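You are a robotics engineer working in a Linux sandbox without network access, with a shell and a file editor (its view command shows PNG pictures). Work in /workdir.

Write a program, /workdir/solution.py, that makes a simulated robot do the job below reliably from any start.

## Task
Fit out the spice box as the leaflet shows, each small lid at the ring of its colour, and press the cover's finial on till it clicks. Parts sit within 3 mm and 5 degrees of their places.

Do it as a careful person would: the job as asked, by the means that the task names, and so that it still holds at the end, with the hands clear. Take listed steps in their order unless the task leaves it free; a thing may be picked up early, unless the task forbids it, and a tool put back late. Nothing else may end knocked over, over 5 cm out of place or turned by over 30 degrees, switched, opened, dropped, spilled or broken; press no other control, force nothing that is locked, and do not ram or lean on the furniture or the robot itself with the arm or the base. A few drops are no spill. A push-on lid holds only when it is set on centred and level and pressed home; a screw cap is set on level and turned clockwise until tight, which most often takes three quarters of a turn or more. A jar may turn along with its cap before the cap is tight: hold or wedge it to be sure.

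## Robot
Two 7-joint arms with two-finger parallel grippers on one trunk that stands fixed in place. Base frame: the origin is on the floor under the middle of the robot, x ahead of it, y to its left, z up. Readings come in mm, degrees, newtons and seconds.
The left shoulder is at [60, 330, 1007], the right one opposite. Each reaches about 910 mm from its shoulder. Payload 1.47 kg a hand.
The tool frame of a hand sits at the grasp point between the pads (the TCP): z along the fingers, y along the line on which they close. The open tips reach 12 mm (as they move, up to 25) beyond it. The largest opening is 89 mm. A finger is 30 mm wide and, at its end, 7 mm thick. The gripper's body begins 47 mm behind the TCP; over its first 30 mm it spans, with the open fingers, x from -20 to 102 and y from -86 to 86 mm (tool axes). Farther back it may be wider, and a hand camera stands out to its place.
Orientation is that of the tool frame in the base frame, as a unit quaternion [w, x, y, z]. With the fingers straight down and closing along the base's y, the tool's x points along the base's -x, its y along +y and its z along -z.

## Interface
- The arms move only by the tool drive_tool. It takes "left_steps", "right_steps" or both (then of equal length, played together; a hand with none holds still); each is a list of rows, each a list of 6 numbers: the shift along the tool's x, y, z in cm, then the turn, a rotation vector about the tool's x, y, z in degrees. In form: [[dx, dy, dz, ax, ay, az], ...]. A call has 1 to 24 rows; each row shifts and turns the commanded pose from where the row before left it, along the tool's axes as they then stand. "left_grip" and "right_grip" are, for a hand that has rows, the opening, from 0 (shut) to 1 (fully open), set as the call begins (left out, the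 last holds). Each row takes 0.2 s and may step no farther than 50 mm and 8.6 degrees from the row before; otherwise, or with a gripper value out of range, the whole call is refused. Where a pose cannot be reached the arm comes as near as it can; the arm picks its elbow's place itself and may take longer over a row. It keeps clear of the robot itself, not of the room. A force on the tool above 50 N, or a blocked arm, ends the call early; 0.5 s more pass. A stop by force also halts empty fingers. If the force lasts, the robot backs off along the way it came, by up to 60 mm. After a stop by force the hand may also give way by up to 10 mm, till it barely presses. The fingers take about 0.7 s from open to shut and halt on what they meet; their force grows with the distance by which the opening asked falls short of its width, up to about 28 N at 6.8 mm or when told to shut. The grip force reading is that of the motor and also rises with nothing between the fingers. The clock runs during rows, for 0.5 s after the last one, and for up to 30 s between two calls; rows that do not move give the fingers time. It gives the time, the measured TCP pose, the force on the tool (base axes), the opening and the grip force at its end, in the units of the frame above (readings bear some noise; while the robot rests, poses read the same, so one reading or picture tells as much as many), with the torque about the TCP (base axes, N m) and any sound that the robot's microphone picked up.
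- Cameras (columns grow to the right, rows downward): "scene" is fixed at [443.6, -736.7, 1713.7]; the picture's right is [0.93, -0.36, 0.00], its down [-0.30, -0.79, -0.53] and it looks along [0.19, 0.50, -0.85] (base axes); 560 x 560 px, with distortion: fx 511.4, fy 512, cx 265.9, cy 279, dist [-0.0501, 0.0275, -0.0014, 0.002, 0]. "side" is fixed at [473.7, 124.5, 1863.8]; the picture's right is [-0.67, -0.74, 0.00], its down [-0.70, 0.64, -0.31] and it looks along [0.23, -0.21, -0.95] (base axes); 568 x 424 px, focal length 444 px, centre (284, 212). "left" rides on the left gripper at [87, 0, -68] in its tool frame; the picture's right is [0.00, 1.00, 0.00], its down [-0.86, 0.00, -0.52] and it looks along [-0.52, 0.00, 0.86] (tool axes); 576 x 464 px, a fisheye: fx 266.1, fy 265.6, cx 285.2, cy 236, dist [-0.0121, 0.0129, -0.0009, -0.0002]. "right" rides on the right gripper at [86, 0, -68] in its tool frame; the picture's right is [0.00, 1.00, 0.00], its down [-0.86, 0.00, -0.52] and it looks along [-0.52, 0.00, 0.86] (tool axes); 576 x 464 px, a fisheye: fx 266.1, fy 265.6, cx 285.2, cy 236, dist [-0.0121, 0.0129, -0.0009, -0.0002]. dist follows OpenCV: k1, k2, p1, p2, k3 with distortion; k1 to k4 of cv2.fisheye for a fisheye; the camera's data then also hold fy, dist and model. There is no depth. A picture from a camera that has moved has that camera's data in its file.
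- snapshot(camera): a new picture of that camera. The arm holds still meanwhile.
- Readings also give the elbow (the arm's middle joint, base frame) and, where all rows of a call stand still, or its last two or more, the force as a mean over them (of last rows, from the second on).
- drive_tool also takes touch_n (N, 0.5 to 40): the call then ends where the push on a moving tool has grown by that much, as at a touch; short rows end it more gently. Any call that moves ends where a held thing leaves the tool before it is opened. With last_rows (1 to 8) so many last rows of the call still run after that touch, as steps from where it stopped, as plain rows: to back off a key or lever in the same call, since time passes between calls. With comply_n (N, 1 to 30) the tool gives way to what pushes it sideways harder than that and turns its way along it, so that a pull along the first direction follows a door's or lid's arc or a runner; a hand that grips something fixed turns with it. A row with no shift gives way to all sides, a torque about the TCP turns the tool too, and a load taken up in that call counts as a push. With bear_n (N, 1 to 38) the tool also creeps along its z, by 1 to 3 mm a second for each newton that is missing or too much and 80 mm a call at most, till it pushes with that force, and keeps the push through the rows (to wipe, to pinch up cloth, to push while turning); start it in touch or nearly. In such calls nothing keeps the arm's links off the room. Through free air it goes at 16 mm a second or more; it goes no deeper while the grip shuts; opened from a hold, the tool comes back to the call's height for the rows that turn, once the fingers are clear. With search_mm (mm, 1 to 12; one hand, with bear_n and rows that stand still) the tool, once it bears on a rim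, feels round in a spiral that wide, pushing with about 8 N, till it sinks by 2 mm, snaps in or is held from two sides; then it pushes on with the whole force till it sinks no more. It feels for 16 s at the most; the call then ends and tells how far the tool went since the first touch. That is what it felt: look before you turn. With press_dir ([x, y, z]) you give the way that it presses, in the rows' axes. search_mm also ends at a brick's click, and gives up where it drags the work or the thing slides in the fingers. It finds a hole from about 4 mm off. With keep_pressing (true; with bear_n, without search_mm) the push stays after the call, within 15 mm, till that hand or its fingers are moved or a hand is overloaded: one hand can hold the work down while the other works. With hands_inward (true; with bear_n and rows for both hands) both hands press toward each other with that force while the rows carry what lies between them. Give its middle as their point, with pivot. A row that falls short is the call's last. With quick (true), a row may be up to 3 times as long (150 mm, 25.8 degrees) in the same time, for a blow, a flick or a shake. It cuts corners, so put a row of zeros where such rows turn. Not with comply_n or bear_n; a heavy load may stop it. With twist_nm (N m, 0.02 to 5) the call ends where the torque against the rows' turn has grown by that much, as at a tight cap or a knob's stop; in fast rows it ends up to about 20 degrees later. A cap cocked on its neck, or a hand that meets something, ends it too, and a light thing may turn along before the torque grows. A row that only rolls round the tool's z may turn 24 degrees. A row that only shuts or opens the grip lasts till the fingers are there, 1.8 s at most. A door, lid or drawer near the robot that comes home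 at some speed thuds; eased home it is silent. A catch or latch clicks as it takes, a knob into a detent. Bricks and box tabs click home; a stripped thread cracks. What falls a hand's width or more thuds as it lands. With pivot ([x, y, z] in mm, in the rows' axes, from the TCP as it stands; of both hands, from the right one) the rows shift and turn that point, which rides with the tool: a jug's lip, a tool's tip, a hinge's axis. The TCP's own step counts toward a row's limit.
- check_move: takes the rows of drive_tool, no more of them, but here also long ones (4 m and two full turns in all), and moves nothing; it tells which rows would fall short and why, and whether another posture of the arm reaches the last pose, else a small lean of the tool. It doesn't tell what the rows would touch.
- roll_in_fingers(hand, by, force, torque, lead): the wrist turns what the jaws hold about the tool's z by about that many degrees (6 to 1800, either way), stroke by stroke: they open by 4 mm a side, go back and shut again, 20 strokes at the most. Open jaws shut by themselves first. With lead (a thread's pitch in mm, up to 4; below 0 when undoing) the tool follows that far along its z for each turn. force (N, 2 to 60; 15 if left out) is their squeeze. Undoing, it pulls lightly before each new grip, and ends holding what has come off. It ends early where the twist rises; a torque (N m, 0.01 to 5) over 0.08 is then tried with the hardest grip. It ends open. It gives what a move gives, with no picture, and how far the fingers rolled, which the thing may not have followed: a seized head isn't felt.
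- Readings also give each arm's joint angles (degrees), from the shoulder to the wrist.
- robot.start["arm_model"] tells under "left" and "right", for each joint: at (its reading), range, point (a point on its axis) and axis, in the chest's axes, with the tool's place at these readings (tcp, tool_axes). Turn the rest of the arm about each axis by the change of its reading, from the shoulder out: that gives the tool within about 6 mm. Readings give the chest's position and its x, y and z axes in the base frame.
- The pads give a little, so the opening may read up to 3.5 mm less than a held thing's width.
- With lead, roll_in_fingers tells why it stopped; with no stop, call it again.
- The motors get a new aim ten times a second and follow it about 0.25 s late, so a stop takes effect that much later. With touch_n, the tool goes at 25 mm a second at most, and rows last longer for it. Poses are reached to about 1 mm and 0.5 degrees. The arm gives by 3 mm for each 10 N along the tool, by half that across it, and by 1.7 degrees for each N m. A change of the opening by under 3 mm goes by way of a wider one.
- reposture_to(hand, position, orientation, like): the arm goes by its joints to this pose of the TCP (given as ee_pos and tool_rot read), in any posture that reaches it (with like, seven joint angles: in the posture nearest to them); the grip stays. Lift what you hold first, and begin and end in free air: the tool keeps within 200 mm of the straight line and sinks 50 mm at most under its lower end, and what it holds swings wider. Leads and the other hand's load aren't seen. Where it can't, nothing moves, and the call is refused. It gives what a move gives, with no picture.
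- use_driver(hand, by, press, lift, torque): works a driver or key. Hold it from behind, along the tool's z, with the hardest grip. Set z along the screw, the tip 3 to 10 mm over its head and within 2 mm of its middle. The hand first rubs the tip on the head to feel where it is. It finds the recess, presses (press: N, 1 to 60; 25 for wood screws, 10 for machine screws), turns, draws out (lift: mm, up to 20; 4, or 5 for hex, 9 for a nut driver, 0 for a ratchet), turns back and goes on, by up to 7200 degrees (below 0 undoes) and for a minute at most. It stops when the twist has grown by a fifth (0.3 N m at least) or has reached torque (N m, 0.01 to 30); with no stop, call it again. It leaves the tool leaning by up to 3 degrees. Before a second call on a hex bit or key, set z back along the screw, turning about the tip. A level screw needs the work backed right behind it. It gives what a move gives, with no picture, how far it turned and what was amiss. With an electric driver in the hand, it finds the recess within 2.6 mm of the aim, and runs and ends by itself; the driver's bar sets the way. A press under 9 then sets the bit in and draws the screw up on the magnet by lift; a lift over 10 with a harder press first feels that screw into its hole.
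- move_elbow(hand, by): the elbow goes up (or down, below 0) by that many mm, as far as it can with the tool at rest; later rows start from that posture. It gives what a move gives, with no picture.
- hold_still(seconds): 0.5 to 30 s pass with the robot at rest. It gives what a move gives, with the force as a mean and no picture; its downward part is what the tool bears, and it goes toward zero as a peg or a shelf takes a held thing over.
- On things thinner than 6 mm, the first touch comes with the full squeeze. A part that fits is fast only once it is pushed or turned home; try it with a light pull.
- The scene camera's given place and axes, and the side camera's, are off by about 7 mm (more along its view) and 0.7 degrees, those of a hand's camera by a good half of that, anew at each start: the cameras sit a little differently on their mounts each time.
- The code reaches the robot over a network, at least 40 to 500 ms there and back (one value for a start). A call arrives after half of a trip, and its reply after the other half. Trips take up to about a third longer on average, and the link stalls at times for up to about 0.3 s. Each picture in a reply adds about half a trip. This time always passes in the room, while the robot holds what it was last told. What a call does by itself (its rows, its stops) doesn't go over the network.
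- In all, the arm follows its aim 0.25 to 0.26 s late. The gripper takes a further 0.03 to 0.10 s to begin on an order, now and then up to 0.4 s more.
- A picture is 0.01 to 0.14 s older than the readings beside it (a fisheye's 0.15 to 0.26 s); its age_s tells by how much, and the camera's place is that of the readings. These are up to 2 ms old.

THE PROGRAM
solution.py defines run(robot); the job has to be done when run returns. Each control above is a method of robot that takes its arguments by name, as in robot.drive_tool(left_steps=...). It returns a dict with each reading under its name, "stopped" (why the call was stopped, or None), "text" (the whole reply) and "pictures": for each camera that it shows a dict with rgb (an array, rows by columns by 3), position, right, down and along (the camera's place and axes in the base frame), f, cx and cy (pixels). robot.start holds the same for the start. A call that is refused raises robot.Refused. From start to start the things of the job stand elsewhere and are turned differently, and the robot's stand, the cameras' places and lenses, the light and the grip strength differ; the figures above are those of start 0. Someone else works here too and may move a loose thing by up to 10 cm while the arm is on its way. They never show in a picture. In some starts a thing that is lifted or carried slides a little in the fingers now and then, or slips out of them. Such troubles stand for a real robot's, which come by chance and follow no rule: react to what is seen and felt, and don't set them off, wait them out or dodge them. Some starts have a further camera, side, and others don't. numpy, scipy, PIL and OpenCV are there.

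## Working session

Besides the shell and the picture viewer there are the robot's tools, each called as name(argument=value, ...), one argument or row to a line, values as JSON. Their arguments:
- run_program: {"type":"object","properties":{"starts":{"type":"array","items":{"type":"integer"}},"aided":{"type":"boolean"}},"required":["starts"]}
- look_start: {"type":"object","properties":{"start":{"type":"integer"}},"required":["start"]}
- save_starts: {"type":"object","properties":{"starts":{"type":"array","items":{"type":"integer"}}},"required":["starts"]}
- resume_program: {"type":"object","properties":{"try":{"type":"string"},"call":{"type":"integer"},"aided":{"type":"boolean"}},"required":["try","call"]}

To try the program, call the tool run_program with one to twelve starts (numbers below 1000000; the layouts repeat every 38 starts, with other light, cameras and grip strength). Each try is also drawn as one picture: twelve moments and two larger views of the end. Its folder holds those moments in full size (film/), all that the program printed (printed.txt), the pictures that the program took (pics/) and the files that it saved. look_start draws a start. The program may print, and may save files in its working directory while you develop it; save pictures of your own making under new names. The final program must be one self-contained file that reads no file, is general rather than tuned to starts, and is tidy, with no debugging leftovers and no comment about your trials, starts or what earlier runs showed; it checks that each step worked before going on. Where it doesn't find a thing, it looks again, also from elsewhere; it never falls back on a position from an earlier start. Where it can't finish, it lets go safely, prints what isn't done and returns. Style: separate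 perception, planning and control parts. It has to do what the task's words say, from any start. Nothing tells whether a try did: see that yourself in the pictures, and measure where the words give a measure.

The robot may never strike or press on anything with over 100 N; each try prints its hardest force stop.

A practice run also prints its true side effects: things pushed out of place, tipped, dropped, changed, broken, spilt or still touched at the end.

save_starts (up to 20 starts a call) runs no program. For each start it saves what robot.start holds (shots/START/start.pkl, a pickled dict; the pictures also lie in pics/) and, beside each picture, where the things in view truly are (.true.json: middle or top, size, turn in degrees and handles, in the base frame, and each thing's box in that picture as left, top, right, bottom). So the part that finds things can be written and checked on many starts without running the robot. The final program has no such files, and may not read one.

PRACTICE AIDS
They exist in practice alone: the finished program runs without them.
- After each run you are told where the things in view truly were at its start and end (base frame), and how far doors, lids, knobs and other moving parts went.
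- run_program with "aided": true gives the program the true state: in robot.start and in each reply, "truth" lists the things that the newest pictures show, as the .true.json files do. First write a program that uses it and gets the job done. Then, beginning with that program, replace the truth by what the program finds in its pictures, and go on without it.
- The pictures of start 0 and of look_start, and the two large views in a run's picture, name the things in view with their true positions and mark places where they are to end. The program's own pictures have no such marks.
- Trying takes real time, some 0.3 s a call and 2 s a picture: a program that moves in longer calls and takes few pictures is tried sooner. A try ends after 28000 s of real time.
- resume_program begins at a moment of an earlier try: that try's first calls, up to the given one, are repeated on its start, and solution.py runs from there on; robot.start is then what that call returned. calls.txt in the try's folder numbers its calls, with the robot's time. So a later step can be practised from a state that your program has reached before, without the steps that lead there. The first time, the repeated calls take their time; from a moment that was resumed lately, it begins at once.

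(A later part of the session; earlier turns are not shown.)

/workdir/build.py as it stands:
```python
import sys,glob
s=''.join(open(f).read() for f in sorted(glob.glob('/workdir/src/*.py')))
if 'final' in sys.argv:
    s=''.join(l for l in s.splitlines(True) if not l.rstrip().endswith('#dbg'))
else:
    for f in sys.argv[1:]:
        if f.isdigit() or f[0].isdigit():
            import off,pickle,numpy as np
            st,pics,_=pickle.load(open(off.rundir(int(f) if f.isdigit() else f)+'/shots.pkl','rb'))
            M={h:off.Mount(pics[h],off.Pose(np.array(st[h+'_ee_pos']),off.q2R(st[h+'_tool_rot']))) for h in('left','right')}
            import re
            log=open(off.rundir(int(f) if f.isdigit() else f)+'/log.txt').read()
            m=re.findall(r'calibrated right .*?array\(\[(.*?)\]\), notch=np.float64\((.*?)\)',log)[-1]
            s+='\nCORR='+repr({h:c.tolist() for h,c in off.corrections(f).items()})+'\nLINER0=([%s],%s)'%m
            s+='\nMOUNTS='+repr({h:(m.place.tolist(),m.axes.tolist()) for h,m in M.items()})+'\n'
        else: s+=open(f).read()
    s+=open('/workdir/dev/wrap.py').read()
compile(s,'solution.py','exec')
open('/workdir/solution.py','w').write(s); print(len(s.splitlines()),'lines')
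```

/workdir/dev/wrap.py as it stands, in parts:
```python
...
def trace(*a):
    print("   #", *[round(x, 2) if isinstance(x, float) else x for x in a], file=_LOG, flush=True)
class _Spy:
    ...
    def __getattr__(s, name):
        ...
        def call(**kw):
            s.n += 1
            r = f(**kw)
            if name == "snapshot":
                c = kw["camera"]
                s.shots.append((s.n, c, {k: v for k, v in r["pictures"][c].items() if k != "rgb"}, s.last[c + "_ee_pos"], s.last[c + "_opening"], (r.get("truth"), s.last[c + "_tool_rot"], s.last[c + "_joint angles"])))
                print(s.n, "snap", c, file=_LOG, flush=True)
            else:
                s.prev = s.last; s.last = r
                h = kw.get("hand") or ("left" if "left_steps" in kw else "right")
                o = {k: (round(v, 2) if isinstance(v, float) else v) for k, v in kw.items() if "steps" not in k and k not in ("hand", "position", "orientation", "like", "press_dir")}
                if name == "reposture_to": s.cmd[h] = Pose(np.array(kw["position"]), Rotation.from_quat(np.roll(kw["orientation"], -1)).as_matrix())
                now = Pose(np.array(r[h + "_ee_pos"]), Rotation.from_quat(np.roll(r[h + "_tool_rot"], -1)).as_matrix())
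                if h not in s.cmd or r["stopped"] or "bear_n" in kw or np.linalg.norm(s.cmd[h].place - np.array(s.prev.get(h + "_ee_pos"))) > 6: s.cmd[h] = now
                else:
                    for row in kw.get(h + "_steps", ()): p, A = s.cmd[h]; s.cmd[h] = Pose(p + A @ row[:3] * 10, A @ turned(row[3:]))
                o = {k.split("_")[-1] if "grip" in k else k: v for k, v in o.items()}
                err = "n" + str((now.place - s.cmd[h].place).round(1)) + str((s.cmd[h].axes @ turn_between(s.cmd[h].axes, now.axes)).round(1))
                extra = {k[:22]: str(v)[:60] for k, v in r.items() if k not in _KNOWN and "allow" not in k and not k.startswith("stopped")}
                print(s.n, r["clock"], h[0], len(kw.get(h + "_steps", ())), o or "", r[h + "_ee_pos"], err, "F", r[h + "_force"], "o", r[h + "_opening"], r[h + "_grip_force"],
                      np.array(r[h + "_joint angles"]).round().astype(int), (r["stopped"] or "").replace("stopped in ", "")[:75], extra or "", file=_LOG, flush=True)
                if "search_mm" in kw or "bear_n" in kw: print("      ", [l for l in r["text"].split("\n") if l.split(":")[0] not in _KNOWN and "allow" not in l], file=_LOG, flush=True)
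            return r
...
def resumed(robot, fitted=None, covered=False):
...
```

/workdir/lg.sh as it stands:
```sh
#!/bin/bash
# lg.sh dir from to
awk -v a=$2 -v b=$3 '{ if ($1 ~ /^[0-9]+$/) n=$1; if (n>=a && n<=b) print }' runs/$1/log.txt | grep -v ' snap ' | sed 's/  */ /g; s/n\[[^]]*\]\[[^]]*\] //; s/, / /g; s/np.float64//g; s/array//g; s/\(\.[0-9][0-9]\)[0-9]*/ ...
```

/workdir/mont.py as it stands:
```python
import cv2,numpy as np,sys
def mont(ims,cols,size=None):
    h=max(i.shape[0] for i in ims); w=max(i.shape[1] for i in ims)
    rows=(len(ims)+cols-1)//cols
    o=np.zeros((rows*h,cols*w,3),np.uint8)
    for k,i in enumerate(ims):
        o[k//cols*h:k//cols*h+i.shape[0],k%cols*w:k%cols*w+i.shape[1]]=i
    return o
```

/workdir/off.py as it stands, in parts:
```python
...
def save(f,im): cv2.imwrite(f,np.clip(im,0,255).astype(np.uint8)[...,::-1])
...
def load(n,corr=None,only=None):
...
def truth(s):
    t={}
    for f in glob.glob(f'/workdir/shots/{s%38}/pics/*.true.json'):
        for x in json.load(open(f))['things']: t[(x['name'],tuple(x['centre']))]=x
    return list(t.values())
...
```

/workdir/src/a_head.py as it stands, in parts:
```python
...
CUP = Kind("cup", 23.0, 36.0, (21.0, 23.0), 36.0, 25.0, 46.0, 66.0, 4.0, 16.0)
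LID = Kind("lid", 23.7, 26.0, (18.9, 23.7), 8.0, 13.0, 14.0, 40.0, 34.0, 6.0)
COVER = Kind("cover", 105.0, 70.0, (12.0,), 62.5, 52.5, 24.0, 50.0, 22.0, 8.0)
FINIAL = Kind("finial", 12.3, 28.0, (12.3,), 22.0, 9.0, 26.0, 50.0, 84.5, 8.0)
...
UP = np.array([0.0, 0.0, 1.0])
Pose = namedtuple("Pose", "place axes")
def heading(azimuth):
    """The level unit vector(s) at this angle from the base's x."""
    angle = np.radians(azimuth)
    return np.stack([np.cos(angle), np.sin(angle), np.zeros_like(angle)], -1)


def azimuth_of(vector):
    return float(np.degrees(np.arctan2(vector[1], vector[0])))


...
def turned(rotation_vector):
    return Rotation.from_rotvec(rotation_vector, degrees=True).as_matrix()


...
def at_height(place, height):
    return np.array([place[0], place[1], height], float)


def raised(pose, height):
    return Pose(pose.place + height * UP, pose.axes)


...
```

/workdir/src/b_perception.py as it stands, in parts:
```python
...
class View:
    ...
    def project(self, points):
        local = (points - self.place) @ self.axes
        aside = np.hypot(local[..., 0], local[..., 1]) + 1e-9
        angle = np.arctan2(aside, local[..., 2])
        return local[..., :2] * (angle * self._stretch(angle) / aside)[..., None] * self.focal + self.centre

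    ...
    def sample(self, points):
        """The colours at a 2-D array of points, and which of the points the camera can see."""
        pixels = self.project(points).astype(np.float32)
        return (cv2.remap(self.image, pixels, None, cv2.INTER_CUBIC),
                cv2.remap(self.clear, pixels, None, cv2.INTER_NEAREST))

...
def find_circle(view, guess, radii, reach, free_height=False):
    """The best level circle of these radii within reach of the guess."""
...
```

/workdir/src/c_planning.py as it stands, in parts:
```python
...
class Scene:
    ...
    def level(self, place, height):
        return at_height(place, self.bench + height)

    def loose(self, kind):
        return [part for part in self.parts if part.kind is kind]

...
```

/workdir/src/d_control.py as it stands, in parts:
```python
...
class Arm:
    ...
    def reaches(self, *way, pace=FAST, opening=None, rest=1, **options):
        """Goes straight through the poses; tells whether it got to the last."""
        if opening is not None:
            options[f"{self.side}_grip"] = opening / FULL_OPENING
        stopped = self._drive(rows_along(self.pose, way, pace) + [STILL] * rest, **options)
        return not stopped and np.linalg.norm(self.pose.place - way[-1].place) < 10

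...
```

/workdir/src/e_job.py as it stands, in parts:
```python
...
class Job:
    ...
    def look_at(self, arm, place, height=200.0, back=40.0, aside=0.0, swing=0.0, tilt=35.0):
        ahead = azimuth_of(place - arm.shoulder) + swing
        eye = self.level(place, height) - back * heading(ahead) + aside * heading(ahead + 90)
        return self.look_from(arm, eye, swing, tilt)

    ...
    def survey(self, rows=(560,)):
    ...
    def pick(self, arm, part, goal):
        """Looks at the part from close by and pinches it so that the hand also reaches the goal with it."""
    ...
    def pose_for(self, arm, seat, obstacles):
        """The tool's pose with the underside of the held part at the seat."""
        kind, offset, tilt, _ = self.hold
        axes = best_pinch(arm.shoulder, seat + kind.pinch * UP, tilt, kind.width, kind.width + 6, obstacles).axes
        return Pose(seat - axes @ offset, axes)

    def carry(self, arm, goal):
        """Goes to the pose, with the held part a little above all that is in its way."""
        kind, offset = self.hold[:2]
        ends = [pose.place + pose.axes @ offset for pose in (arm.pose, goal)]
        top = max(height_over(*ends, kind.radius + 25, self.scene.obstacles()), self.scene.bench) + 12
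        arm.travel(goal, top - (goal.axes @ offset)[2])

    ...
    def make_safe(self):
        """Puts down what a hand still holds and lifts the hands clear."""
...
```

```bash
cd /workdir && sed -n 55,60p runs/019_start1/calls.txt && cat > dev/x7.py <<'EOF'

def true_thing(job, name):
    r = job.right.robot.snapshot(camera="scene")
    return [t for t in r.get("truth") or [] if name in t["name"]]
def around(job, place):
    for back, aside, height in ((10, 0, 200), (50, -100, 190), (50, 100, 190), (140, 0, 190)):
        job.look_at(job.right, np.array(place, float), height, back, aside, 0, 35 + back / 12)
def drop_moving(job, arm, spot, opening):
    pose = job.pose_for(arm, spot, [])
    job.carry(arm, Pose(pose.place + (-20, -40, 0), pose.axes))
    arm.load = None
    arm.reaches(Pose(pose.place + (10, 20, 0), pose.axes), pace=25, opening=opening)
def run(robot):
    job = resumed(robot, "--------"); arm = job.right; sc = job.scene
    job.make_safe(); job.survey()
    row = [0, 0, 0, 0, 0, 0]
    print(robot.check_move(right_steps=[[0, 0, 5, 0, 0, 170], [0, 0, 70, 0, 0, 0]]), file=_LOG)
    part, = sc.loose(FINIAL)
    spot = job.level((640, -260), 96)
    job.pick(arm, part, spot)
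    drop_moving(job, arm, spot, 60)
    t = true_thing(job, "finial"); trace(t)
    around(job, t[0]["centre"] if t else spot)
    part, = sc.loose(COVER)
    spot = job.level(sc.box + (20, -140, 0), 72)
    job.pick(arm, part, spot)
    drop_moving(job, arm, spot, 60)
    t = true_thing(job, "cover"); trace(t)
    arm.reaches(raised(arm.pose, 60))
    for back, aside, height in ((10, 0, 260), (50, -100, 250), (50, 100, 250), (140, 0, 250)):
        job.look_at(job.right, spot, height, back, aside, 0, 35 + back / 12)
EOF
python3 build.py 019_start1 dev/x7.py
```

```text
55 102.2 s snapshot
56 104.9 s drive_tool
57 105.1 s snapshot
58 114.0 s drive_tool
59 114.2 s snapshot
60 116.1 s drive_tool
1315 lines
```

resume_program(
  try="019_start1",
  call=57,
  aided=true,
)

```text
start 1: the program crashed; ended at 135 s after 22 calls; force stops 0; side effects: none; picture: runs/022_start1/film.png
truly, at the start (base frame, mm): spice box middle [770.0, -150.0, 755.0], turned -90.0 degrees; wooden liner middle [845.0, 168.0, 748.0], turned -77.0 degrees; spice cup middle [600.0, 281.0, 758.0], turned -93.0 degrees; white cup lid middle [658.0, -382.0, 753.0], turned -87.0 degrees; spice cup middle [590.0, 199.0, 758.0], turned -107.0 degrees; red cup lid middle [577.0, -466.0, 753.0], turned -78.0 degrees; spice cup middle [595.0, 91.0, 758.0], turned -78.0 degrees; orange cup lid middle [702.0, -580.0, 753.0], turned -74.0 degrees; spice cup middle [587.0, -54.0, 758.0], turned -115.0 degrees; yellow cup lid middle [571.0, -325.0, 753.0], turned -87.0 degrees; spice cup middle [688.0, 294.0, 758.0], turned -89.0 degrees; green cup lid middle [650.0, -469.0, 753.0], turned -91.0 degrees; spice cup middle [683.0, 182.0, 758.0], turned -100.0 degrees; blue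 cup lid middle [626.0, -572.0, 753.0], turned -91.0 degrees; spice cup middle [670.0, 80.0, 758.0], turned -94.0 degrees; purple cup lid middle [589.0, -395.0, 753.0], turned -88.0 degrees
truly, at the end (base frame, mm): spice box middle [770.0, -150.0, 755.0], turned -90.0 degrees; wooden liner middle [769.0, -151.0, 752.0], turned -89.0 degrees; spice cup middle [600.0, 281.0, 758.0], turned -93.0 degrees; white cup lid middle [658.0, -382.0, 753.0], turned -87.0 degrees; spice cup middle [590.0, 199.0, 758.0], turned -107.0 degrees; red cup lid middle [577.0, -466.0, 753.0], turned -78.0 degrees; spice cup middle [595.0, 91.0, 758.0], turned -78.0 degrees; orange cup lid middle [702.0, -580.0, 753.0], turned -74.0 degrees; spice cup middle [587.0, -54.0, 758.0], turned -115.0 degrees; yellow cup lid middle [571.0, -325.0, 753.0], turned -87.0 degrees; spice cup middle [688.0, 294.0, 758.0], turned -89.0 degrees; green cup lid middle [650.0, -469.0, 753.0], turned -91.0 degrees; spice cup middle [683.0, 182.0, 758.0], turned -100.0 degrees; blue cup lid middle [626.0, -572.0, 753.0], turned -91.0 degrees; spice cup middle [670.0, 80.0, 758.0], turned -94.0 degrees; purple cup lid middle [589.0, -395.0, 753.0], turned -88.0 degrees
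Traceback (most recent call last):
  File "solution.py", line 1298, in run
    _run(spy)
    ~~~~^^^^^
  File "solution.py", line 1240, in run
    print(robot.check_move(right_steps=[[0, 0, 5, 0, 0, 170], [0, 0, 70, 0, 0, 0]]), file=_LOG)
          ~~~~~~~~~~~~~~~~^^^^^^^^^^^^^^^^^^^^^^^^^^^^^^^^^^^^^^^^^^^^^^^^^^^^^^^^^
  File "solution.py", line 1280, in call
    now = Pose(np.array(r[h + "_ee_pos"]), Rotation.from_quat(np.roll(r[h + "_tool_rot"], -1)).as_matrix())
                        ~^^^^^^^^^^^^^^^
KeyError: 'right_ee_pos'
Traceback (most recent call last):
  File "solution.py", line 1301, in run
    print("real", round(_time.time() - t), "cpu", round(_time.process_time()), "clock", spy.last["clock"], "calls", spy.n)
                                                                                        ~~~~~~~~^^^^^^^^^
KeyError: 'clock'
```

```bash
cd /workdir && python3 - <<'EOF'
s=open('dev/wrap.py').read()
s=s.replace("""            else:
                s.prev = s.last""","""            elif name == "check_move":
                print(s.n, "check", r, file=_LOG, flush=True)
            else:
                s.prev = s.last""")
open('dev/wrap.py','w').write(s)
s=open('dev/x7.py').read()
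s=s.replace('''def true_thing(job, name):
    r = job.right.robot.snapshot(camera="scene")''','''def true_thing(job, name):
    r = job.right.robot.snapshot(camera="right")''').replace('''    t = true_thing(job, "finial"); trace(t)''','''    job.look_at(arm, spot, 200, 20)
    t = true_thing(job, "finial"); trace(t)''').replace("print(robot.check_move(right_steps=[[0, 0, 5, 0, 0, 170], [0, 0, 70, 0, 0, 0]]), file=_LOG)","robot.check_move(right_steps=[[0, 0, 5, 0, 0, 170], [0, 0, 70, 0, 0, 0]]); robot.check_move(right_steps=[[0, 0, 1, 0, 0, 10]])")
open('dev/x7.py','w').write(s)
EOF
python3 build.py 019_start1 dev/x7.py
```

```text
1318 lines
```

resume_program(
  try="019_start1",
  call=57,
  aided=true,
)

```text
start 1: the program ran to its end; ended at 167 s after 46 calls; force stops 0; side effects: none; picture: runs/023_start1/film.png
truly, at the start (base frame, mm): spice box middle [770.0, -150.0, 755.0], turned -90.0 degrees; wooden liner middle [845.0, 168.0, 748.0], turned -77.0 degrees; spice cup middle [600.0, 281.0, 758.0], turned -93.0 degrees; white cup lid middle [658.0, -382.0, 753.0], turned -87.0 degrees; spice cup middle [590.0, 199.0, 758.0], turned -107.0 degrees; red cup lid middle [577.0, -466.0, 753.0], turned -78.0 degrees; spice cup middle [595.0, 91.0, 758.0], turned -78.0 degrees; orange cup lid middle [702.0, -580.0, 753.0], turned -74.0 degrees; spice cup middle [587.0, -54.0, 758.0], turned -115.0 degrees; yellow cup lid middle [571.0, -325.0, 753.0], turned -87.0 degrees; spice cup middle [688.0, 294.0, 758.0], turned -89.0 degrees; green cup lid middle [650.0, -469.0, 753.0], turned -91.0 degrees; spice cup middle [683.0, 182.0, 758.0], turned -100.0 degrees; blue cup lid middle [626.0, -572.0, 753.0], turned -91.0 degrees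; spice cup middle [670.0, 80.0, 758.0], turned -94.0 degrees; purple cup lid middle [589.0, -395.0, 753.0], turned -88.0 degrees
truly, at the end (base frame, mm): spice box middle [770.0, -150.0, 755.0], turned -90.0 degrees; wooden liner middle [769.0, -151.0, 752.0], turned -89.0 degrees; spice cup middle [600.0, 281.0, 758.0], turned -93.0 degrees; white cup lid middle [658.0, -382.0, 753.0], turned -87.0 degrees; spice cup middle [590.0, 199.0, 758.0], turned -107.0 degrees; red cup lid middle [577.0, -466.0, 753.0], turned -78.0 degrees; spice cup middle [595.0, 91.0, 758.0], turned -78.0 degrees; orange cup lid middle [702.0, -580.0, 753.0], turned -74.0 degrees; spice cup middle [587.0, -54.0, 758.0], turned -115.0 degrees; yellow cup lid middle [571.0, -325.0, 753.0], turned -87.0 degrees; spice cup middle [688.0, 294.0, 758.0], turned -89.0 degrees; green cup lid middle [650.0, -469.0, 753.0], turned -91.0 degrees; spice cup middle [683.0, 182.0, 758.0], turned -100.0 degrees; blue cup lid middle [626.0, -572.0, 753.0], turned -91.0 degrees; spice cup middle [670.0, 80.0, 758.0], turned -94.0 degrees; purple cup lid middle [589.0, -395.0, 753.0], turned -88.0 degrees
Traceback (most recent call last):
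  File "solution.py", line 1301, in run
    _run(spy)
    ~~~~^^^^^
  File "solution.py", line 1250, in run
    job.pick(arm, part, spot)
    ~~~~~~~~^^^^^^^^^^^^^^^^^
  File "solution.py", line 927, in pick
    raise Trouble(f"the fingers missed the {kind.name}")
<run_path>.Trouble: the fingers missed the cover
real 75 cpu 7 clock 167.3 calls 46
```

```bash
cd /workdir && ./lg.sh 023_start1 17 50 420 | cut -c1-420 | grep -v "^ # part"; python3 - <<'EOF'
from off import *
V=load('023_start1'); ks=sorted(V)[-6:]; print(ks)
for k in ks: print([t for t in V[k].truth[0] if 'finial' in t['name'] or 'cover' in t['name']])
save('v/a.png',np.vstack([np.hstack([V[k].image for k in ks[:3]]),np.hstack([V[k].image for k in ks[3:]])]))
EOF
```

```text
17 123.4 r 12 {'grip': 1.0} [700.3 -169.8 865.7] F [-0.1 -0.5 0.4] o 88.8 0.0 [ 152 -38 -136 107 -70 19 50] 
18 125.0 r 5 {'grip': 1.0} [630.9 -189.3 941.2] F [0.4 0.8 0.3] o 88.8 0.0 [ 128 -19 -115 125 -50 17 37] 
19 128.1 r 0 [631.8 -185.8 942.6] F [-0.2 -0.8 -0.3] o 88.8 0.1 [ 15 7 0 128 0 10 0] 
20 129.7 r 5 {'grip': 1.0} [698.9 -168.0 863.4] F [-0.4 -0.8 -0.7] o 88.8 0.0 [ 13 28 1 114 0 3 -1] 
22 check {'stopped': None 'text': 'right hand would fall short: row 2 (row 2: the arm is stretched; short by 474.0 mm and 0.0 degrees; no clear posture reaches the last pose from here)' 'right hand would fall short': 'row 2 (row 2: the arm is stretched; short by 474.0 mm and 0.0 degrees; no clear posture reaches the last pose from here)' 'truth': [{'name': 'spice box' 'centre': [770.0 -150.0 755.0] 'size': [209.0 209
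23 check {'stopped': None 'text': 'every row is in reach' 'every row is in reach': '' 'truth': [{'name': 'spice box' 'centre': [770.0 -150.0 755.0] 'size': [209.0 209.0 30.0] 'yaw': -90.0 'tilt': 0 'foot_top_z': [740.0 770.0]} {'name': 'wooden liner' 'centre': [769.0 -151.0 752.0] 'size': [194.0 193.0 16.0] 'yaw': -89.0 'tilt': 0 'foot_top_z': [744.0 760.0]} {'name': 'spice cup' 'centre': [600.0 281.0 758.0] 'size': 
24 137.6 r 7 {'grip': 0.56} [580.3 -206.1 822.1] F [0.4 0.8 0.9] o 50.0 0.2 [ 16 18 -2 144 0 -19 1] 
 # pick finial Circle(middle=([ 622.68 -198.91 762.57]) score=0.79) [ 1.68 -1.91 22. ] 38 13.34
26 138.9 r 2 [617.8 -198.1 806.6] F [0.6 0.1 -0.8] o 50.0 0.0 [ 15 25 -1 135 -1 -18 1] 
27 141.0 r 7 {'touch_n': 4} [618.8 -202.1 779.1] F [0.6 0.1 -0.2] o 50.0 0.0 [ 12 30 0 134 -2 -22 1] 
28 142.2 r 1 {'grip': 0.0} [619.2 -202.2 779.5] F [-0.4 0.8 -0.3] o 26.9 28.2 [ 12 30 0 134 -2 -22 1] 
29 144.8 r 10 [615.8 -301.1 875.1] F [-0.4 0.3 -1.6] o 26.9 28.2 [-18 12 18 139 -12 -8 4] 
30 147.0 r 4 {'grip': 0.67} [646.2 -240.9 874.2] F [-1.6 -0.4 0.1] o 59.8 0.0 [ 15 17 -7 131 -6 -6 8] {'heard': 'thud'}
31 148.8 r 6 {'grip': 1.0} [587.5 -266.0 833.9] F [0.4 1.2 -0.5] o 88.7 0.0 [ 10 14 -4 143 -7 -13 7] 
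 # []
34 151.2 r 7 {'grip': 1.0} [599.3 -265.8 835.0] F [-0.1 0.3 -0.7] o 88.7 0.0 [ 7 16 -2 141 -8 -12 7] 
36 154.6 r 9 {'grip': 1.0} [579.5 -364.8 822.2] F [-0.4 0.2 0.4] o 88.7 0.2 [ 2 17 -8 147 -7 -23 7] 
38 157.6 r 11 {'grip': 1.0} [556.5 -175.0 823.1] F [0.1 -0.4 -0.3] o 88.7 0.0 [ 19 16 -2 147 -2 -22 2] 
40 160.2 r 9 {'grip': 1.0} [489.6 -278.8 820.4] F [0.2 -0.5 -0.2] o 88.7 0.2 [ 13 15 -8 166 -3 -47 3] 
42 163.5 r 12 {'grip': 0.56} [781.8 -407.6 864.5] F [-0.4 -0.4 1.3] o 49.8 0.1 [-12 38 5 98 -16 6 13] 
 # pick cover Circle(middle=([ 823.77 -414.58 803.07]) score=0.71) [-0.23 -0.58 62.5 ] 38 -6.27
44 164.7 r 2 [819.0 -416.0 844.9] F [-0.9 0.5 0.4] o 49.8 0.0 [-12 47 6 86 -15 10 11] 
45 166.5 r 6 {'touch_n': 4} [820.8 -414.0 825.3] F [0.0 0.0 -0.2] o 49.8 0.1 [-12 49 5 86 -15 7 11] 
46 167.3 r 1 {'grip': 0.56} [820.7 -414.1 825.2] F [0.4 0.5 0.0] o 49.8 0.0 [-12 49 5 86 -15 7 11] 
Traceback (most recent call last):
 File "solution.py" line 1301 in run
 _run(spy)
 ~~~~^^^^^
 File "solution.py" line 1250 in run
 job.pick(arm part spot)
 ~~~~~~~~^^^^^^^^^^^^^^^^^
 File "solution.py" line 927 in pick
 raise Trouble(f"the fingers missed the {kind.name}")
<run_path>.Trouble: the fingers missed the cover
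[33, 35, 37, 39, 41, 43]
[]
[]
[]
[]
[]
[]
```

View /workdir/v/a.png

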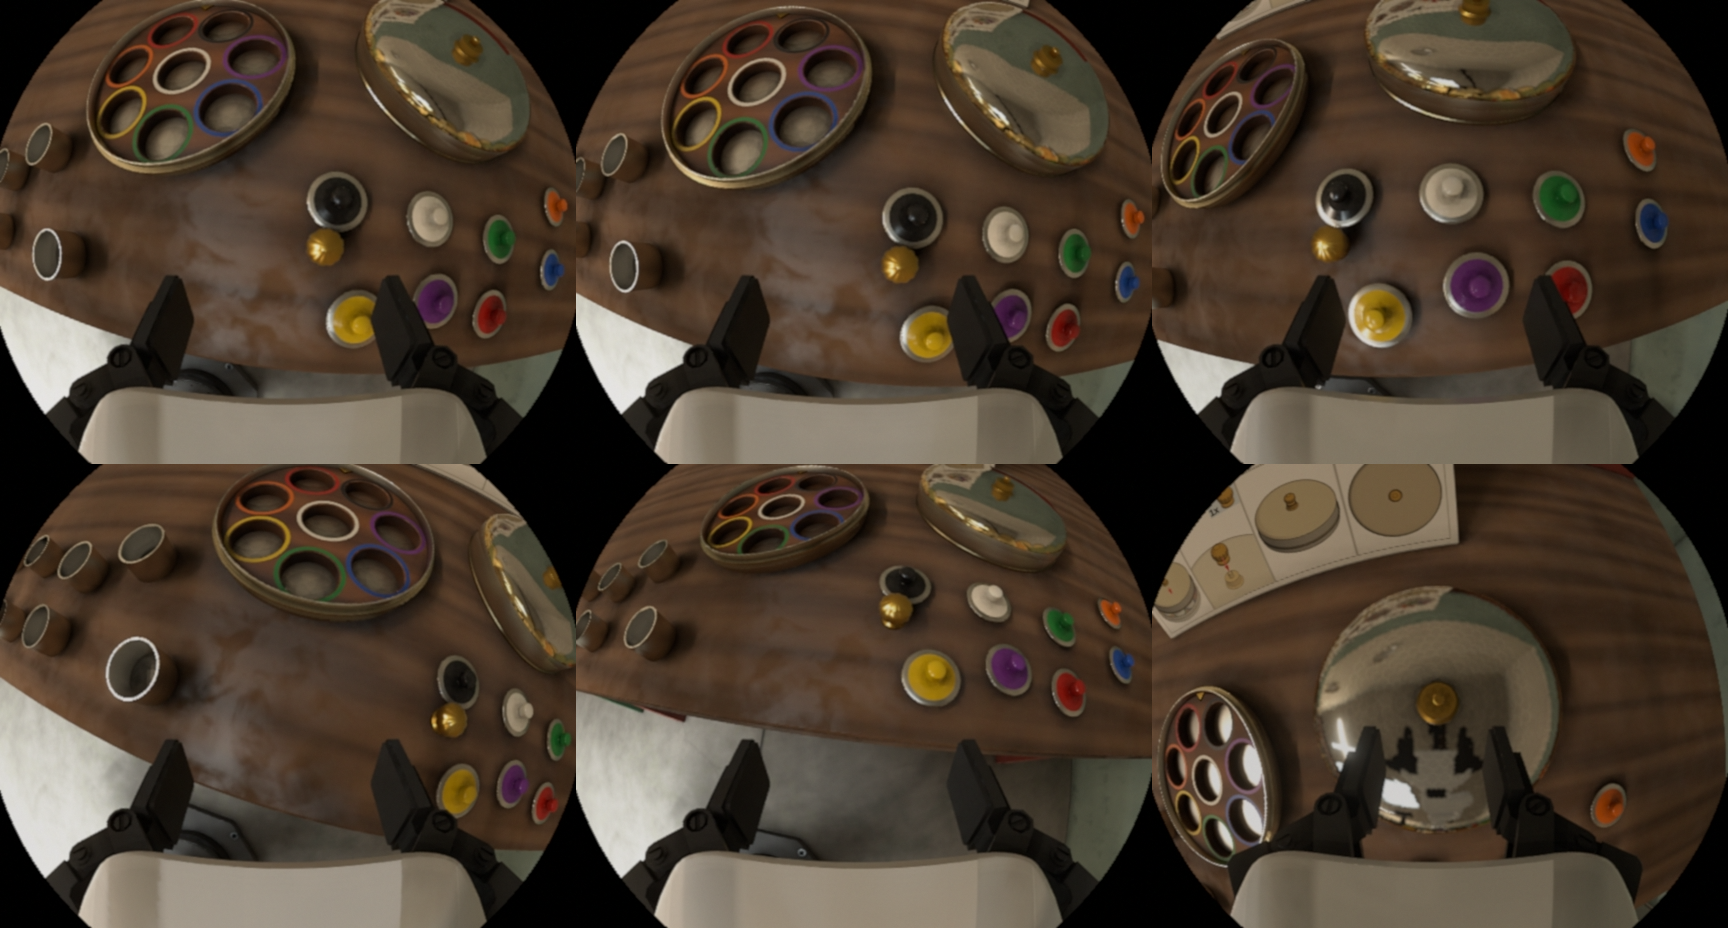

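```bash
cd /workdir && python3 - <<'EOF'
from off import *
V=load('023_start1'); 
vs=[V[k] for k in (25,35,37,39,41)]
W=load('019_start1',only=range(350,370)); print(sorted(W))
def side(v,p,half=24,step=0.15):
    d=p-v.place; d/=np.linalg.norm(d); r=np.cross(d,UP); r/=np.linalg.norm(r); u=np.cross(r,d)
    o=np.arange(-half,half,step)
    im=v.sample(p+o[None,:,None]*r-o[:,None,None]*u)[0]
    im=255*(np.clip(im,0,255)/255)**0.7
    for h in (-14,14): cv2.circle(im,(int(half/step),int((half-h*u[2])/step)),2,(0,255,255),-1)
    cv2.putText(im,str(round(np.degrees(np.arcsin(-d[2])))),(3,15),0,.5,(255,255,255))
    return im
c=find_circle(V[35],np.array([620,-290,762.5]),(12.3,),30); print(c)
p=at_height(c.middle,754.5)
a=[side(V[25],np.array([622.7,-198.9,754.5]))]+[side(v,p) for v in vs[1:]]
ks=sorted(W)
b=[side(W[k],np.array([769.3,-149.2,838.])) for k in ks[-2:]]
b+=[b[0]*0]*3
save('v/a.png',np.vstack([np.hstack(a),np.hstack(b)]))
EOF
```

```text
[353, 359, 361]
Circle(middle=array([ 623.98, -292.23,  762.5 ]), score=0.8262205123901367)
```

View /workdir/v/a.png

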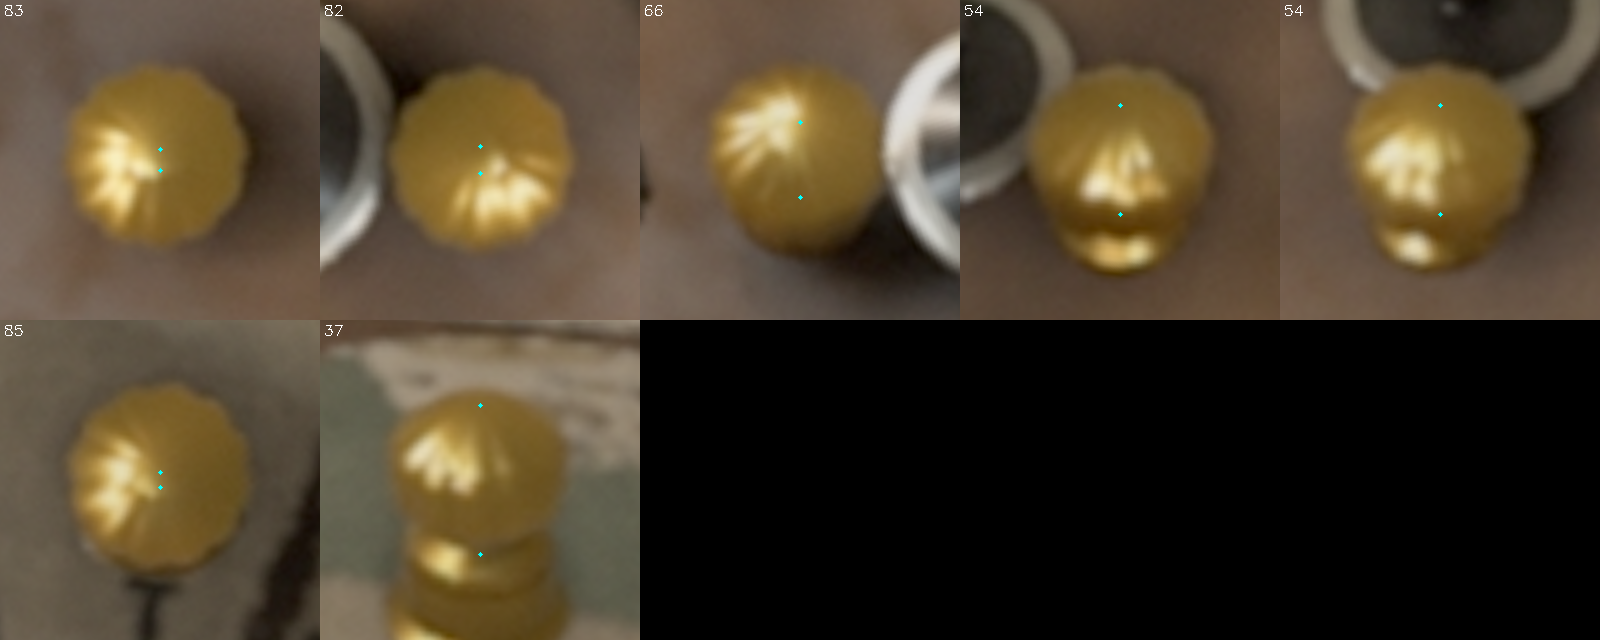

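```bash
cd /workdir && cat > stray.py <<'EOF'
import functools
# The outline of each turned part, from the middle of its underside round to the middle of its top.
PROFILES = {CUP: ((0, 0), (23, 0), (23, 36), (21, 36), (21, 2), (0, 2)),
            LID: ((0, 0), (20, 0), (20, 6), (23.7, 6.5), (23.7, 8), (4, 8.5), (4, 14), (7.3, 14), (7.3, 25), (0, 25)),
            FINIAL: ((0, 0), (10.5, 0), (10.5, 3.5), (8, 7), (12, 13), (13, 19), (11, 23), (6, 26.5), (0, 28))}
FLOOR=3.0; BL=0.7

def unit(v):
    return v / (np.linalg.norm(v, axis=-1, keepdims=True) + 1e-9)


def directions(count):
    """Unit vectors spread evenly over a sphere, from the top down."""
    height = 1 - (2 * np.arange(count) + 1) / count
    return heading(np.arange(count) * 137.5) * np.sqrt(1 - height ** 2)[:, None] + height[:, None] * UP


def outline(profile, elevation, count):
    """Points on the edges that a turned part shows, with the edges' directions; x is toward the eye."""
    profile, eye = np.array(profile, float), turned((0, -elevation, 0))[:, 0]
    slopes = unit(np.diff(profile, axis=0))
    edges = []
    for k, (radius, height) in enumerate(profile[1:-1]):
        spokes = heading(np.linspace(0, 360, int(6.3 * radius), endpoint=False))
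        first, second = ((slope[1] * spokes - slope[0] * UP) @ eye > 0 for slope in slopes[k:k + 2])
        shown = (first != second) | (first & (slopes[k] @ slopes[k + 1] < 0.3))
        edges.append(np.hstack([radius * spokes + height * UP, np.cross(UP, spokes)])[shown])
    for start, end, slope in zip(profile, profile[1:], slopes):
        if abs(slope[0] * eye[2]) < abs(slope[1] * eye[0]):
            angle = np.degrees(np.arccos(slope[0] * eye[2] / (slope[1] * eye[0])))
            for spoke in heading(np.array([angle, -angle])):
                line = np.linspace(start, end, int(np.linalg.norm(end - start)) + 1) @ (spoke, UP)
                edges.append(np.hstack([line, np.tile(slope @ (spoke, UP), (len(line), 1))]))
    edges = np.vstack(edges)
    solid = cv2.erode(cv2.fillPoly(np.zeros((1200, 1200), np.uint8), [np.rint(4 * (profile + (0, 150))).astype(np.int32)], 1), np.ones((3, 3)))
    rays = edges[:, None, :3] + np.arange(1.0, 60.0, 0.5)[:, None] * eye
    edges = edges[~solid[(4 * (rays[..., 2] + 150)).astype(int), (4 * np.hypot(rays[..., 0], rays[..., 1])).astype(int)].any(1)]
    length = np.cumsum(np.linalg.norm(np.cross(edges[:, 3:], eye), axis=1))
    return edges[np.searchsorted(length, (np.arange(count) + 0.5) / count * length[-1])]


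@functools.cache
def outlines(kind):
    table = np.array([outline(PROFILES[kind], elevation, 64) for elevation in range(-90, 91, 3)])
    if kind is LID:
        pass
    return table - np.r_[0, 0, kind.height / 2, 0, 0, 0]


def edges_shown(kind, ups, eyes):
    """The outline's points from the part's middle, and their directions, for each axis and direction to the eye."""
    rise = (eyes * ups).sum(-1, keepdims=True)
    toward = unit(eyes - rise * ups + 1e-6)
    frames = np.stack([toward, np.cross(ups, toward), ups], 1)
    table = outlines(kind)[np.rint(np.degrees(np.arcsin(rise[:, 0] * 0.9999)) / 3).astype(int) + 30]
    return table[..., :3] @ frames, table[..., 3:] @ frames


class Edges:
    """A view's edges at some blur, as complex numbers with twice the angle of their run."""

    def __init__(self, view, blur):
        down, right = np.gradient(cv2.GaussianBlur(view.image, (0, 0), BL), axis=(0, 1))
        runs = ((down - 1j * right) ** 2).sum(-1)
        runs *= view.clear / (cv2.dilate(np.abs(runs), np.ones((3, 3), np.uint8)) + FLOOR * np.median(np.abs(runs)[view.clear > 0]))
        runs = gaussian_filter(runs, blur) * (1 + blur / 2)
        self.view, self.runs = view, (runs / np.maximum(np.abs(runs), 1.0)).astype(np.complex64)

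    def pixels(self, points):
        return self.view.project(points) @ (1, 1j)

    def at(self, pixels):
        rows, columns = (np.clip(np.rint(part).astype(int), 0, size - 1) for part, size in zip((pixels.imag, pixels.real), self.runs.shape))
        return self.runs[rows, columns], self.view.clear[rows, columns]


def agreement(runs, steps):
    return (runs.conj() * steps / (steps.conj() + 1e-9)).real


def rough_poses(views, kind, low, high, count, step=3.0):
    """The likeliest middles and axes of a part within a block."""
    margin = int(np.hypot(kind.radius, kind.height / 2) / step) + 1
    grid = np.stack(np.meshgrid(*(np.arange(a - margin * step, b + margin * step, step) for a, b in zip(low, high)), indexing="ij"), -1)
    runs = directions(100)[:50]
    evidence, seen = np.zeros((len(runs), *grid.shape[:3]), np.float32), 0.0
    for view in views:
        edges = Edges(view, 1.8)
        pixels = edges.pixels(grid)
        found, clear = edges.at(pixels)
        steps = np.stack(np.gradient(pixels.astype(np.complex64)), -1)
        for volume, run in zip(evidence, runs.astype(np.complex64)):
            volume += agreement(found, steps @ run)
        seen += clear
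    evidence /= np.maximum(seen, 0.6 * len(views))
    inner = grid[margin:-margin, margin:-margin, margin:-margin]
    ups = directions(360)
    eye = unit(np.mean([view.place for view in views], axis=0) - (low + high) / 2)
    found = []
    for up, points, along in zip(ups, *edges_shown(kind, ups, eye)):
        corners = margin + np.rint(points / step).astype(int)
        total = sum(evidence[(k, *(slice(c, c + n) for c, n in zip(corner, inner.shape)))]
                    for k, corner in zip(np.abs(along @ runs.T).argmax(1), corners)) / len(points)
        peaks = np.nonzero((total == maximum_filter(total, 5)) & (total > 0.1))
        found.append(np.column_stack([total[peaks], inner[peaks], np.tile(up, (len(peaks[0]), 1))]))
    return np.vstack(found)


def pose_scores(edges, kind, middles, ups):
    """How well the views' edges run along the outline of a part at each of these poses (-1..1)."""
    total, seen = 0.0, 0.0
    for view in edges:
        points, along = edges_shown(kind, ups, unit(view.view.place - middles))
        pixels = view.pixels(middles[:, None] + points)
        found, clear = view.at(pixels)
        total += agreement(found, view.pixels(middles[:, None] + points + along) - pixels).mean(1)
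        seen += clear.mean(1)
    return total / np.maximum(seen, 0.7 * len(edges))


def lowest(kind, middles, ups):
    """The height of the lowest point of a part at each pose."""
    slant = np.sqrt(np.maximum(1 - ups[..., 2] ** 2, 0))
    return middles[..., 2] + np.min([(h - kind.height / 2) * ups[..., 2] - r * slant for r, h in PROFILES[kind]], axis=0)


def distinct(found, count, gap):
    """The best few of the rows (score, middle, axis) that are not much alike."""
    found, kept = found[np.argsort(-found[:, 0])], []
    while len(found) and len(kept) < count:
        kept.append(found[0])
        found = found[np.linalg.norm((found[:, 1:] - found[0, 1:]) * (1, 1, 1, 20, 20, 20), axis=1) > gap]
    return np.array(kept)


def find_strays(views, kind, near, bench, half=130):
    rng = np.random.default_rng(0)
    t0=time.time()
    found = rough_poses(views, kind, at_height(near, bench + 10) - (half, half, 0), at_height(near, bench + 76) + (half, half, 0), 0)
    found = found[lowest(kind, found[:, 1:4], found[:, 4:]) > bench - 5]
    global DBG; DBG=distinct(found,3000,9); print('coarse',time.time()-t0, len(found))
    for blur, spread, keep, rounds in ((1.8, 1.8, 1000, 12), (1.2, 1.2, 300, 25), (0.8, 0.7, 100, 50), (0.5, 0.4, 50, 60)):
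        edges = [Edges(view, blur) for view in views]
        found = distinct(found, keep, 9)
        found[:, 0] = -1
        for k in range(rounds):
            trial = found + rng.normal(size=found.shape) * rng.uniform(0.2, 1.0, (len(found), 1)) * spread * (k > 0) * (0, 1, 1, 1, .05, .05, .05)
            trial[:, 4:] = unit(trial[:, 4:])
            trial[:, 0] = pose_scores(edges, kind, trial[:, 1:4], trial[:, 4:]) - 0.1*np.maximum(bench - 2 - lowest(kind, trial[:, 1:4], trial[:, 4:]),0)
            found = np.where(trial[:, :1] > found[:, :1], trial, found)
    print('all',time.time()-t0)
    return distinct(found,50,12)
EOF
cat > t10.py <<'EOF'
from off import *
from scipy.ndimage import gaussian_filter
exec(open('stray.py').read())
def test(run,kind,near,ks=None,n=14):
    V=load(run); ks=ks or sorted(V)[-4:]; views=[V[k] for k in ks]
    T={}
    for k in ks:
        for t in V[k].truth[0] or []: T[t['name'],tuple(t['centre'])]=t
    T=list(T.values())
    F=find_strays(views,kind,np.array(near,float),739.7)
    for t in T:
        if t['name'].endswith(kind.name) and np.abs(np.array(t['centre'])-near)[:2].max()<130:
            m=np.nonzero((np.linalg.norm(DBG[:,1:4]-t['centre'],axis=1)<6)&(abs(np.degrees(np.arccos(DBG[:,6]))-t['tilt'])<15))[0]
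            print('   ',t['name'],t['tilt'],'coarse rank',m[:1],DBG[m[:1],0])
    for f in F[:n]:
        s,c,u=f[0],f[1:4],f[4:]; t=min(T,key=lambda t:np.linalg.norm(c-t['centre']))
        print(f'{s:.2f}',c.round(0),round(np.degrees(np.arccos(u[2]))),round(azimuth_of(u)),'|',t['name'],t['tilt'],f"d={np.linalg.norm(c-t['centre']):.1f}")
if __name__=='__main__':
    test('020_start1',CUP,(750,-150,740),n=18)
    test('021_start1',LID,(750,-150,740),n=22)
EOF
python3 t10.py
```

```text
coarse 25.195690631866455 21056
all 32.77475571632385
    spice cup 36 coarse rank [6] [0.47]
    spice cup 42 coarse rank [2] [0.51]
    spice cup 41 coarse rank [5] [0.49]
    spice cup 90 coarse rank [345] [0.28]
    spice cup 16 coarse rank [1] [0.51]
0.68 [ 728. -203.  773.] 138 -84 | spice cup 42 d=0.8
0.66 [757. -73. 784.] 163 97 | spice cup 16 d=0.8
0.65 [ 697. -151.  772.] 145 -11 | spice cup 36 d=0.8
0.65 [757. -73. 783.] 18 -82 | spice cup 16 d=0.6
0.63 [ 697. -151.  772.] 34 168 | spice cup 36 d=1.0
0.61 [ 728. -203.  773.] 41 96 | spice cup 42 d=1.0
0.56 [ 805. -152.  786.] 138 53 | spice cup 41 d=1.8
0.56 [ 805. -152.  787.] 42 -135 | spice cup 41 d=1.5
0.54 [639. -70. 763.] 90 146 | spice cup 90 d=1.2
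0.42 [ 784. -216.  765.] 148 31 | spice cup 42 d=57.6
0.39 [ 831. -119.  762.] 177 26 | spice cup 41 d=50.6
0.39 [ 766. -147.  768.] 154 -53 | spice box 0 d=14.4
0.39 [ 783. -216.  768.] 125 -96 | spice cup 42 d=56.5
0.38 [ 781. -217.  771.] 45 -86 | spice cup 42 d=54.2
0.38 [634. -78. 774.] 59 60 | spice cup 90 d=14.4
0.37 [ 830. -120.  764.] 4 -154 | spice cup 41 d=47.8
0.37 [725. -99. 768.] 127 133 | spice cup 16 d=43.5
0.37 [ 781. -220.  767.] 133 98 | spice cup 42 d=55.3
coarse 25.39283037185669 21630
all 32.81880855560303
    white cup lid 0 coarse rank [] []
    red cup lid 0 coarse rank [47] [0.53]
    orange cup lid 19 coarse rank [7] [0.63]
    yellow cup lid 65 coarse rank [511] [0.32]
    green cup lid 25 coarse rank [48] [0.53]
    blue cup lid 65 coarse rank [1311] [0.22]
    purple cup lid 136 coarse rank [167] [0.43]
0.75 [ 808. -221.  778.] 18 113 | orange cup lid 19 d=0.6
0.73 [ 810. -224.  766.] 161 -70 | orange cup lid 19 d=12.1
0.67 [ 767. -134.  793.] 1 112 | red cup lid 0 d=0.2
0.63 [725. -96. 786.] 2 57 | spice cup 0 d=23.9
0.61 [ 701. -151.  790.] 26 148 | green cup lid 25 d=1.0
0.60 [ 767. -134.  781.] 175 -68 | red cup lid 0 d=12.1
0.57 [ 705. -155.  777.] 147 -54 | green cup lid 25 d=14.0
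0.57 [ 728. -204.  784.] 4 -49 | spice cup 0 d=22.3
0.57 [ 728. -204.  770.] 168 -47 | spice cup 0 d=8.0
0.56 [ 819. -224.  758.] 129 3 | orange cup lid 19 d=22.8
0.55 [725. -95. 770.] 171 68 | spice cup 0 d=8.3
0.52 [ 701. -152.  777.] 164 -150 | green cup lid 25 d=12.8
0.52 [653. -81. 753.] 136 151 | purple cup lid 136 d=1.8
0.51 [ 817. -235.  760.] 113 -59 | orange cup lid 19 d=24.3
0.49 [ 832. -118.  768.] 165 28 | white cup lid 0 d=61.3
0.49 [ 703. -147.  775.] 155 82 | spice cup 0 d=13.7
0.48 [ 833. -118.  783.] 9 -5 | white cup lid 0 d=65.8
0.48 [ 728. -200.  756.] 163 100 | spice cup 0 d=6.8
0.47 [727. -89. 765.] 137 75 | spice cup 0 d=8.4
0.47 [ 766. -129.  773.] 150 101 | red cup lid 0 d=20.9
0.45 [724. -99. 770.] 38 -123 | spice cup 0 d=8.6
0.45 [ 727. -203.  774.] 38 157 | spice cup 0 d=11.7
```

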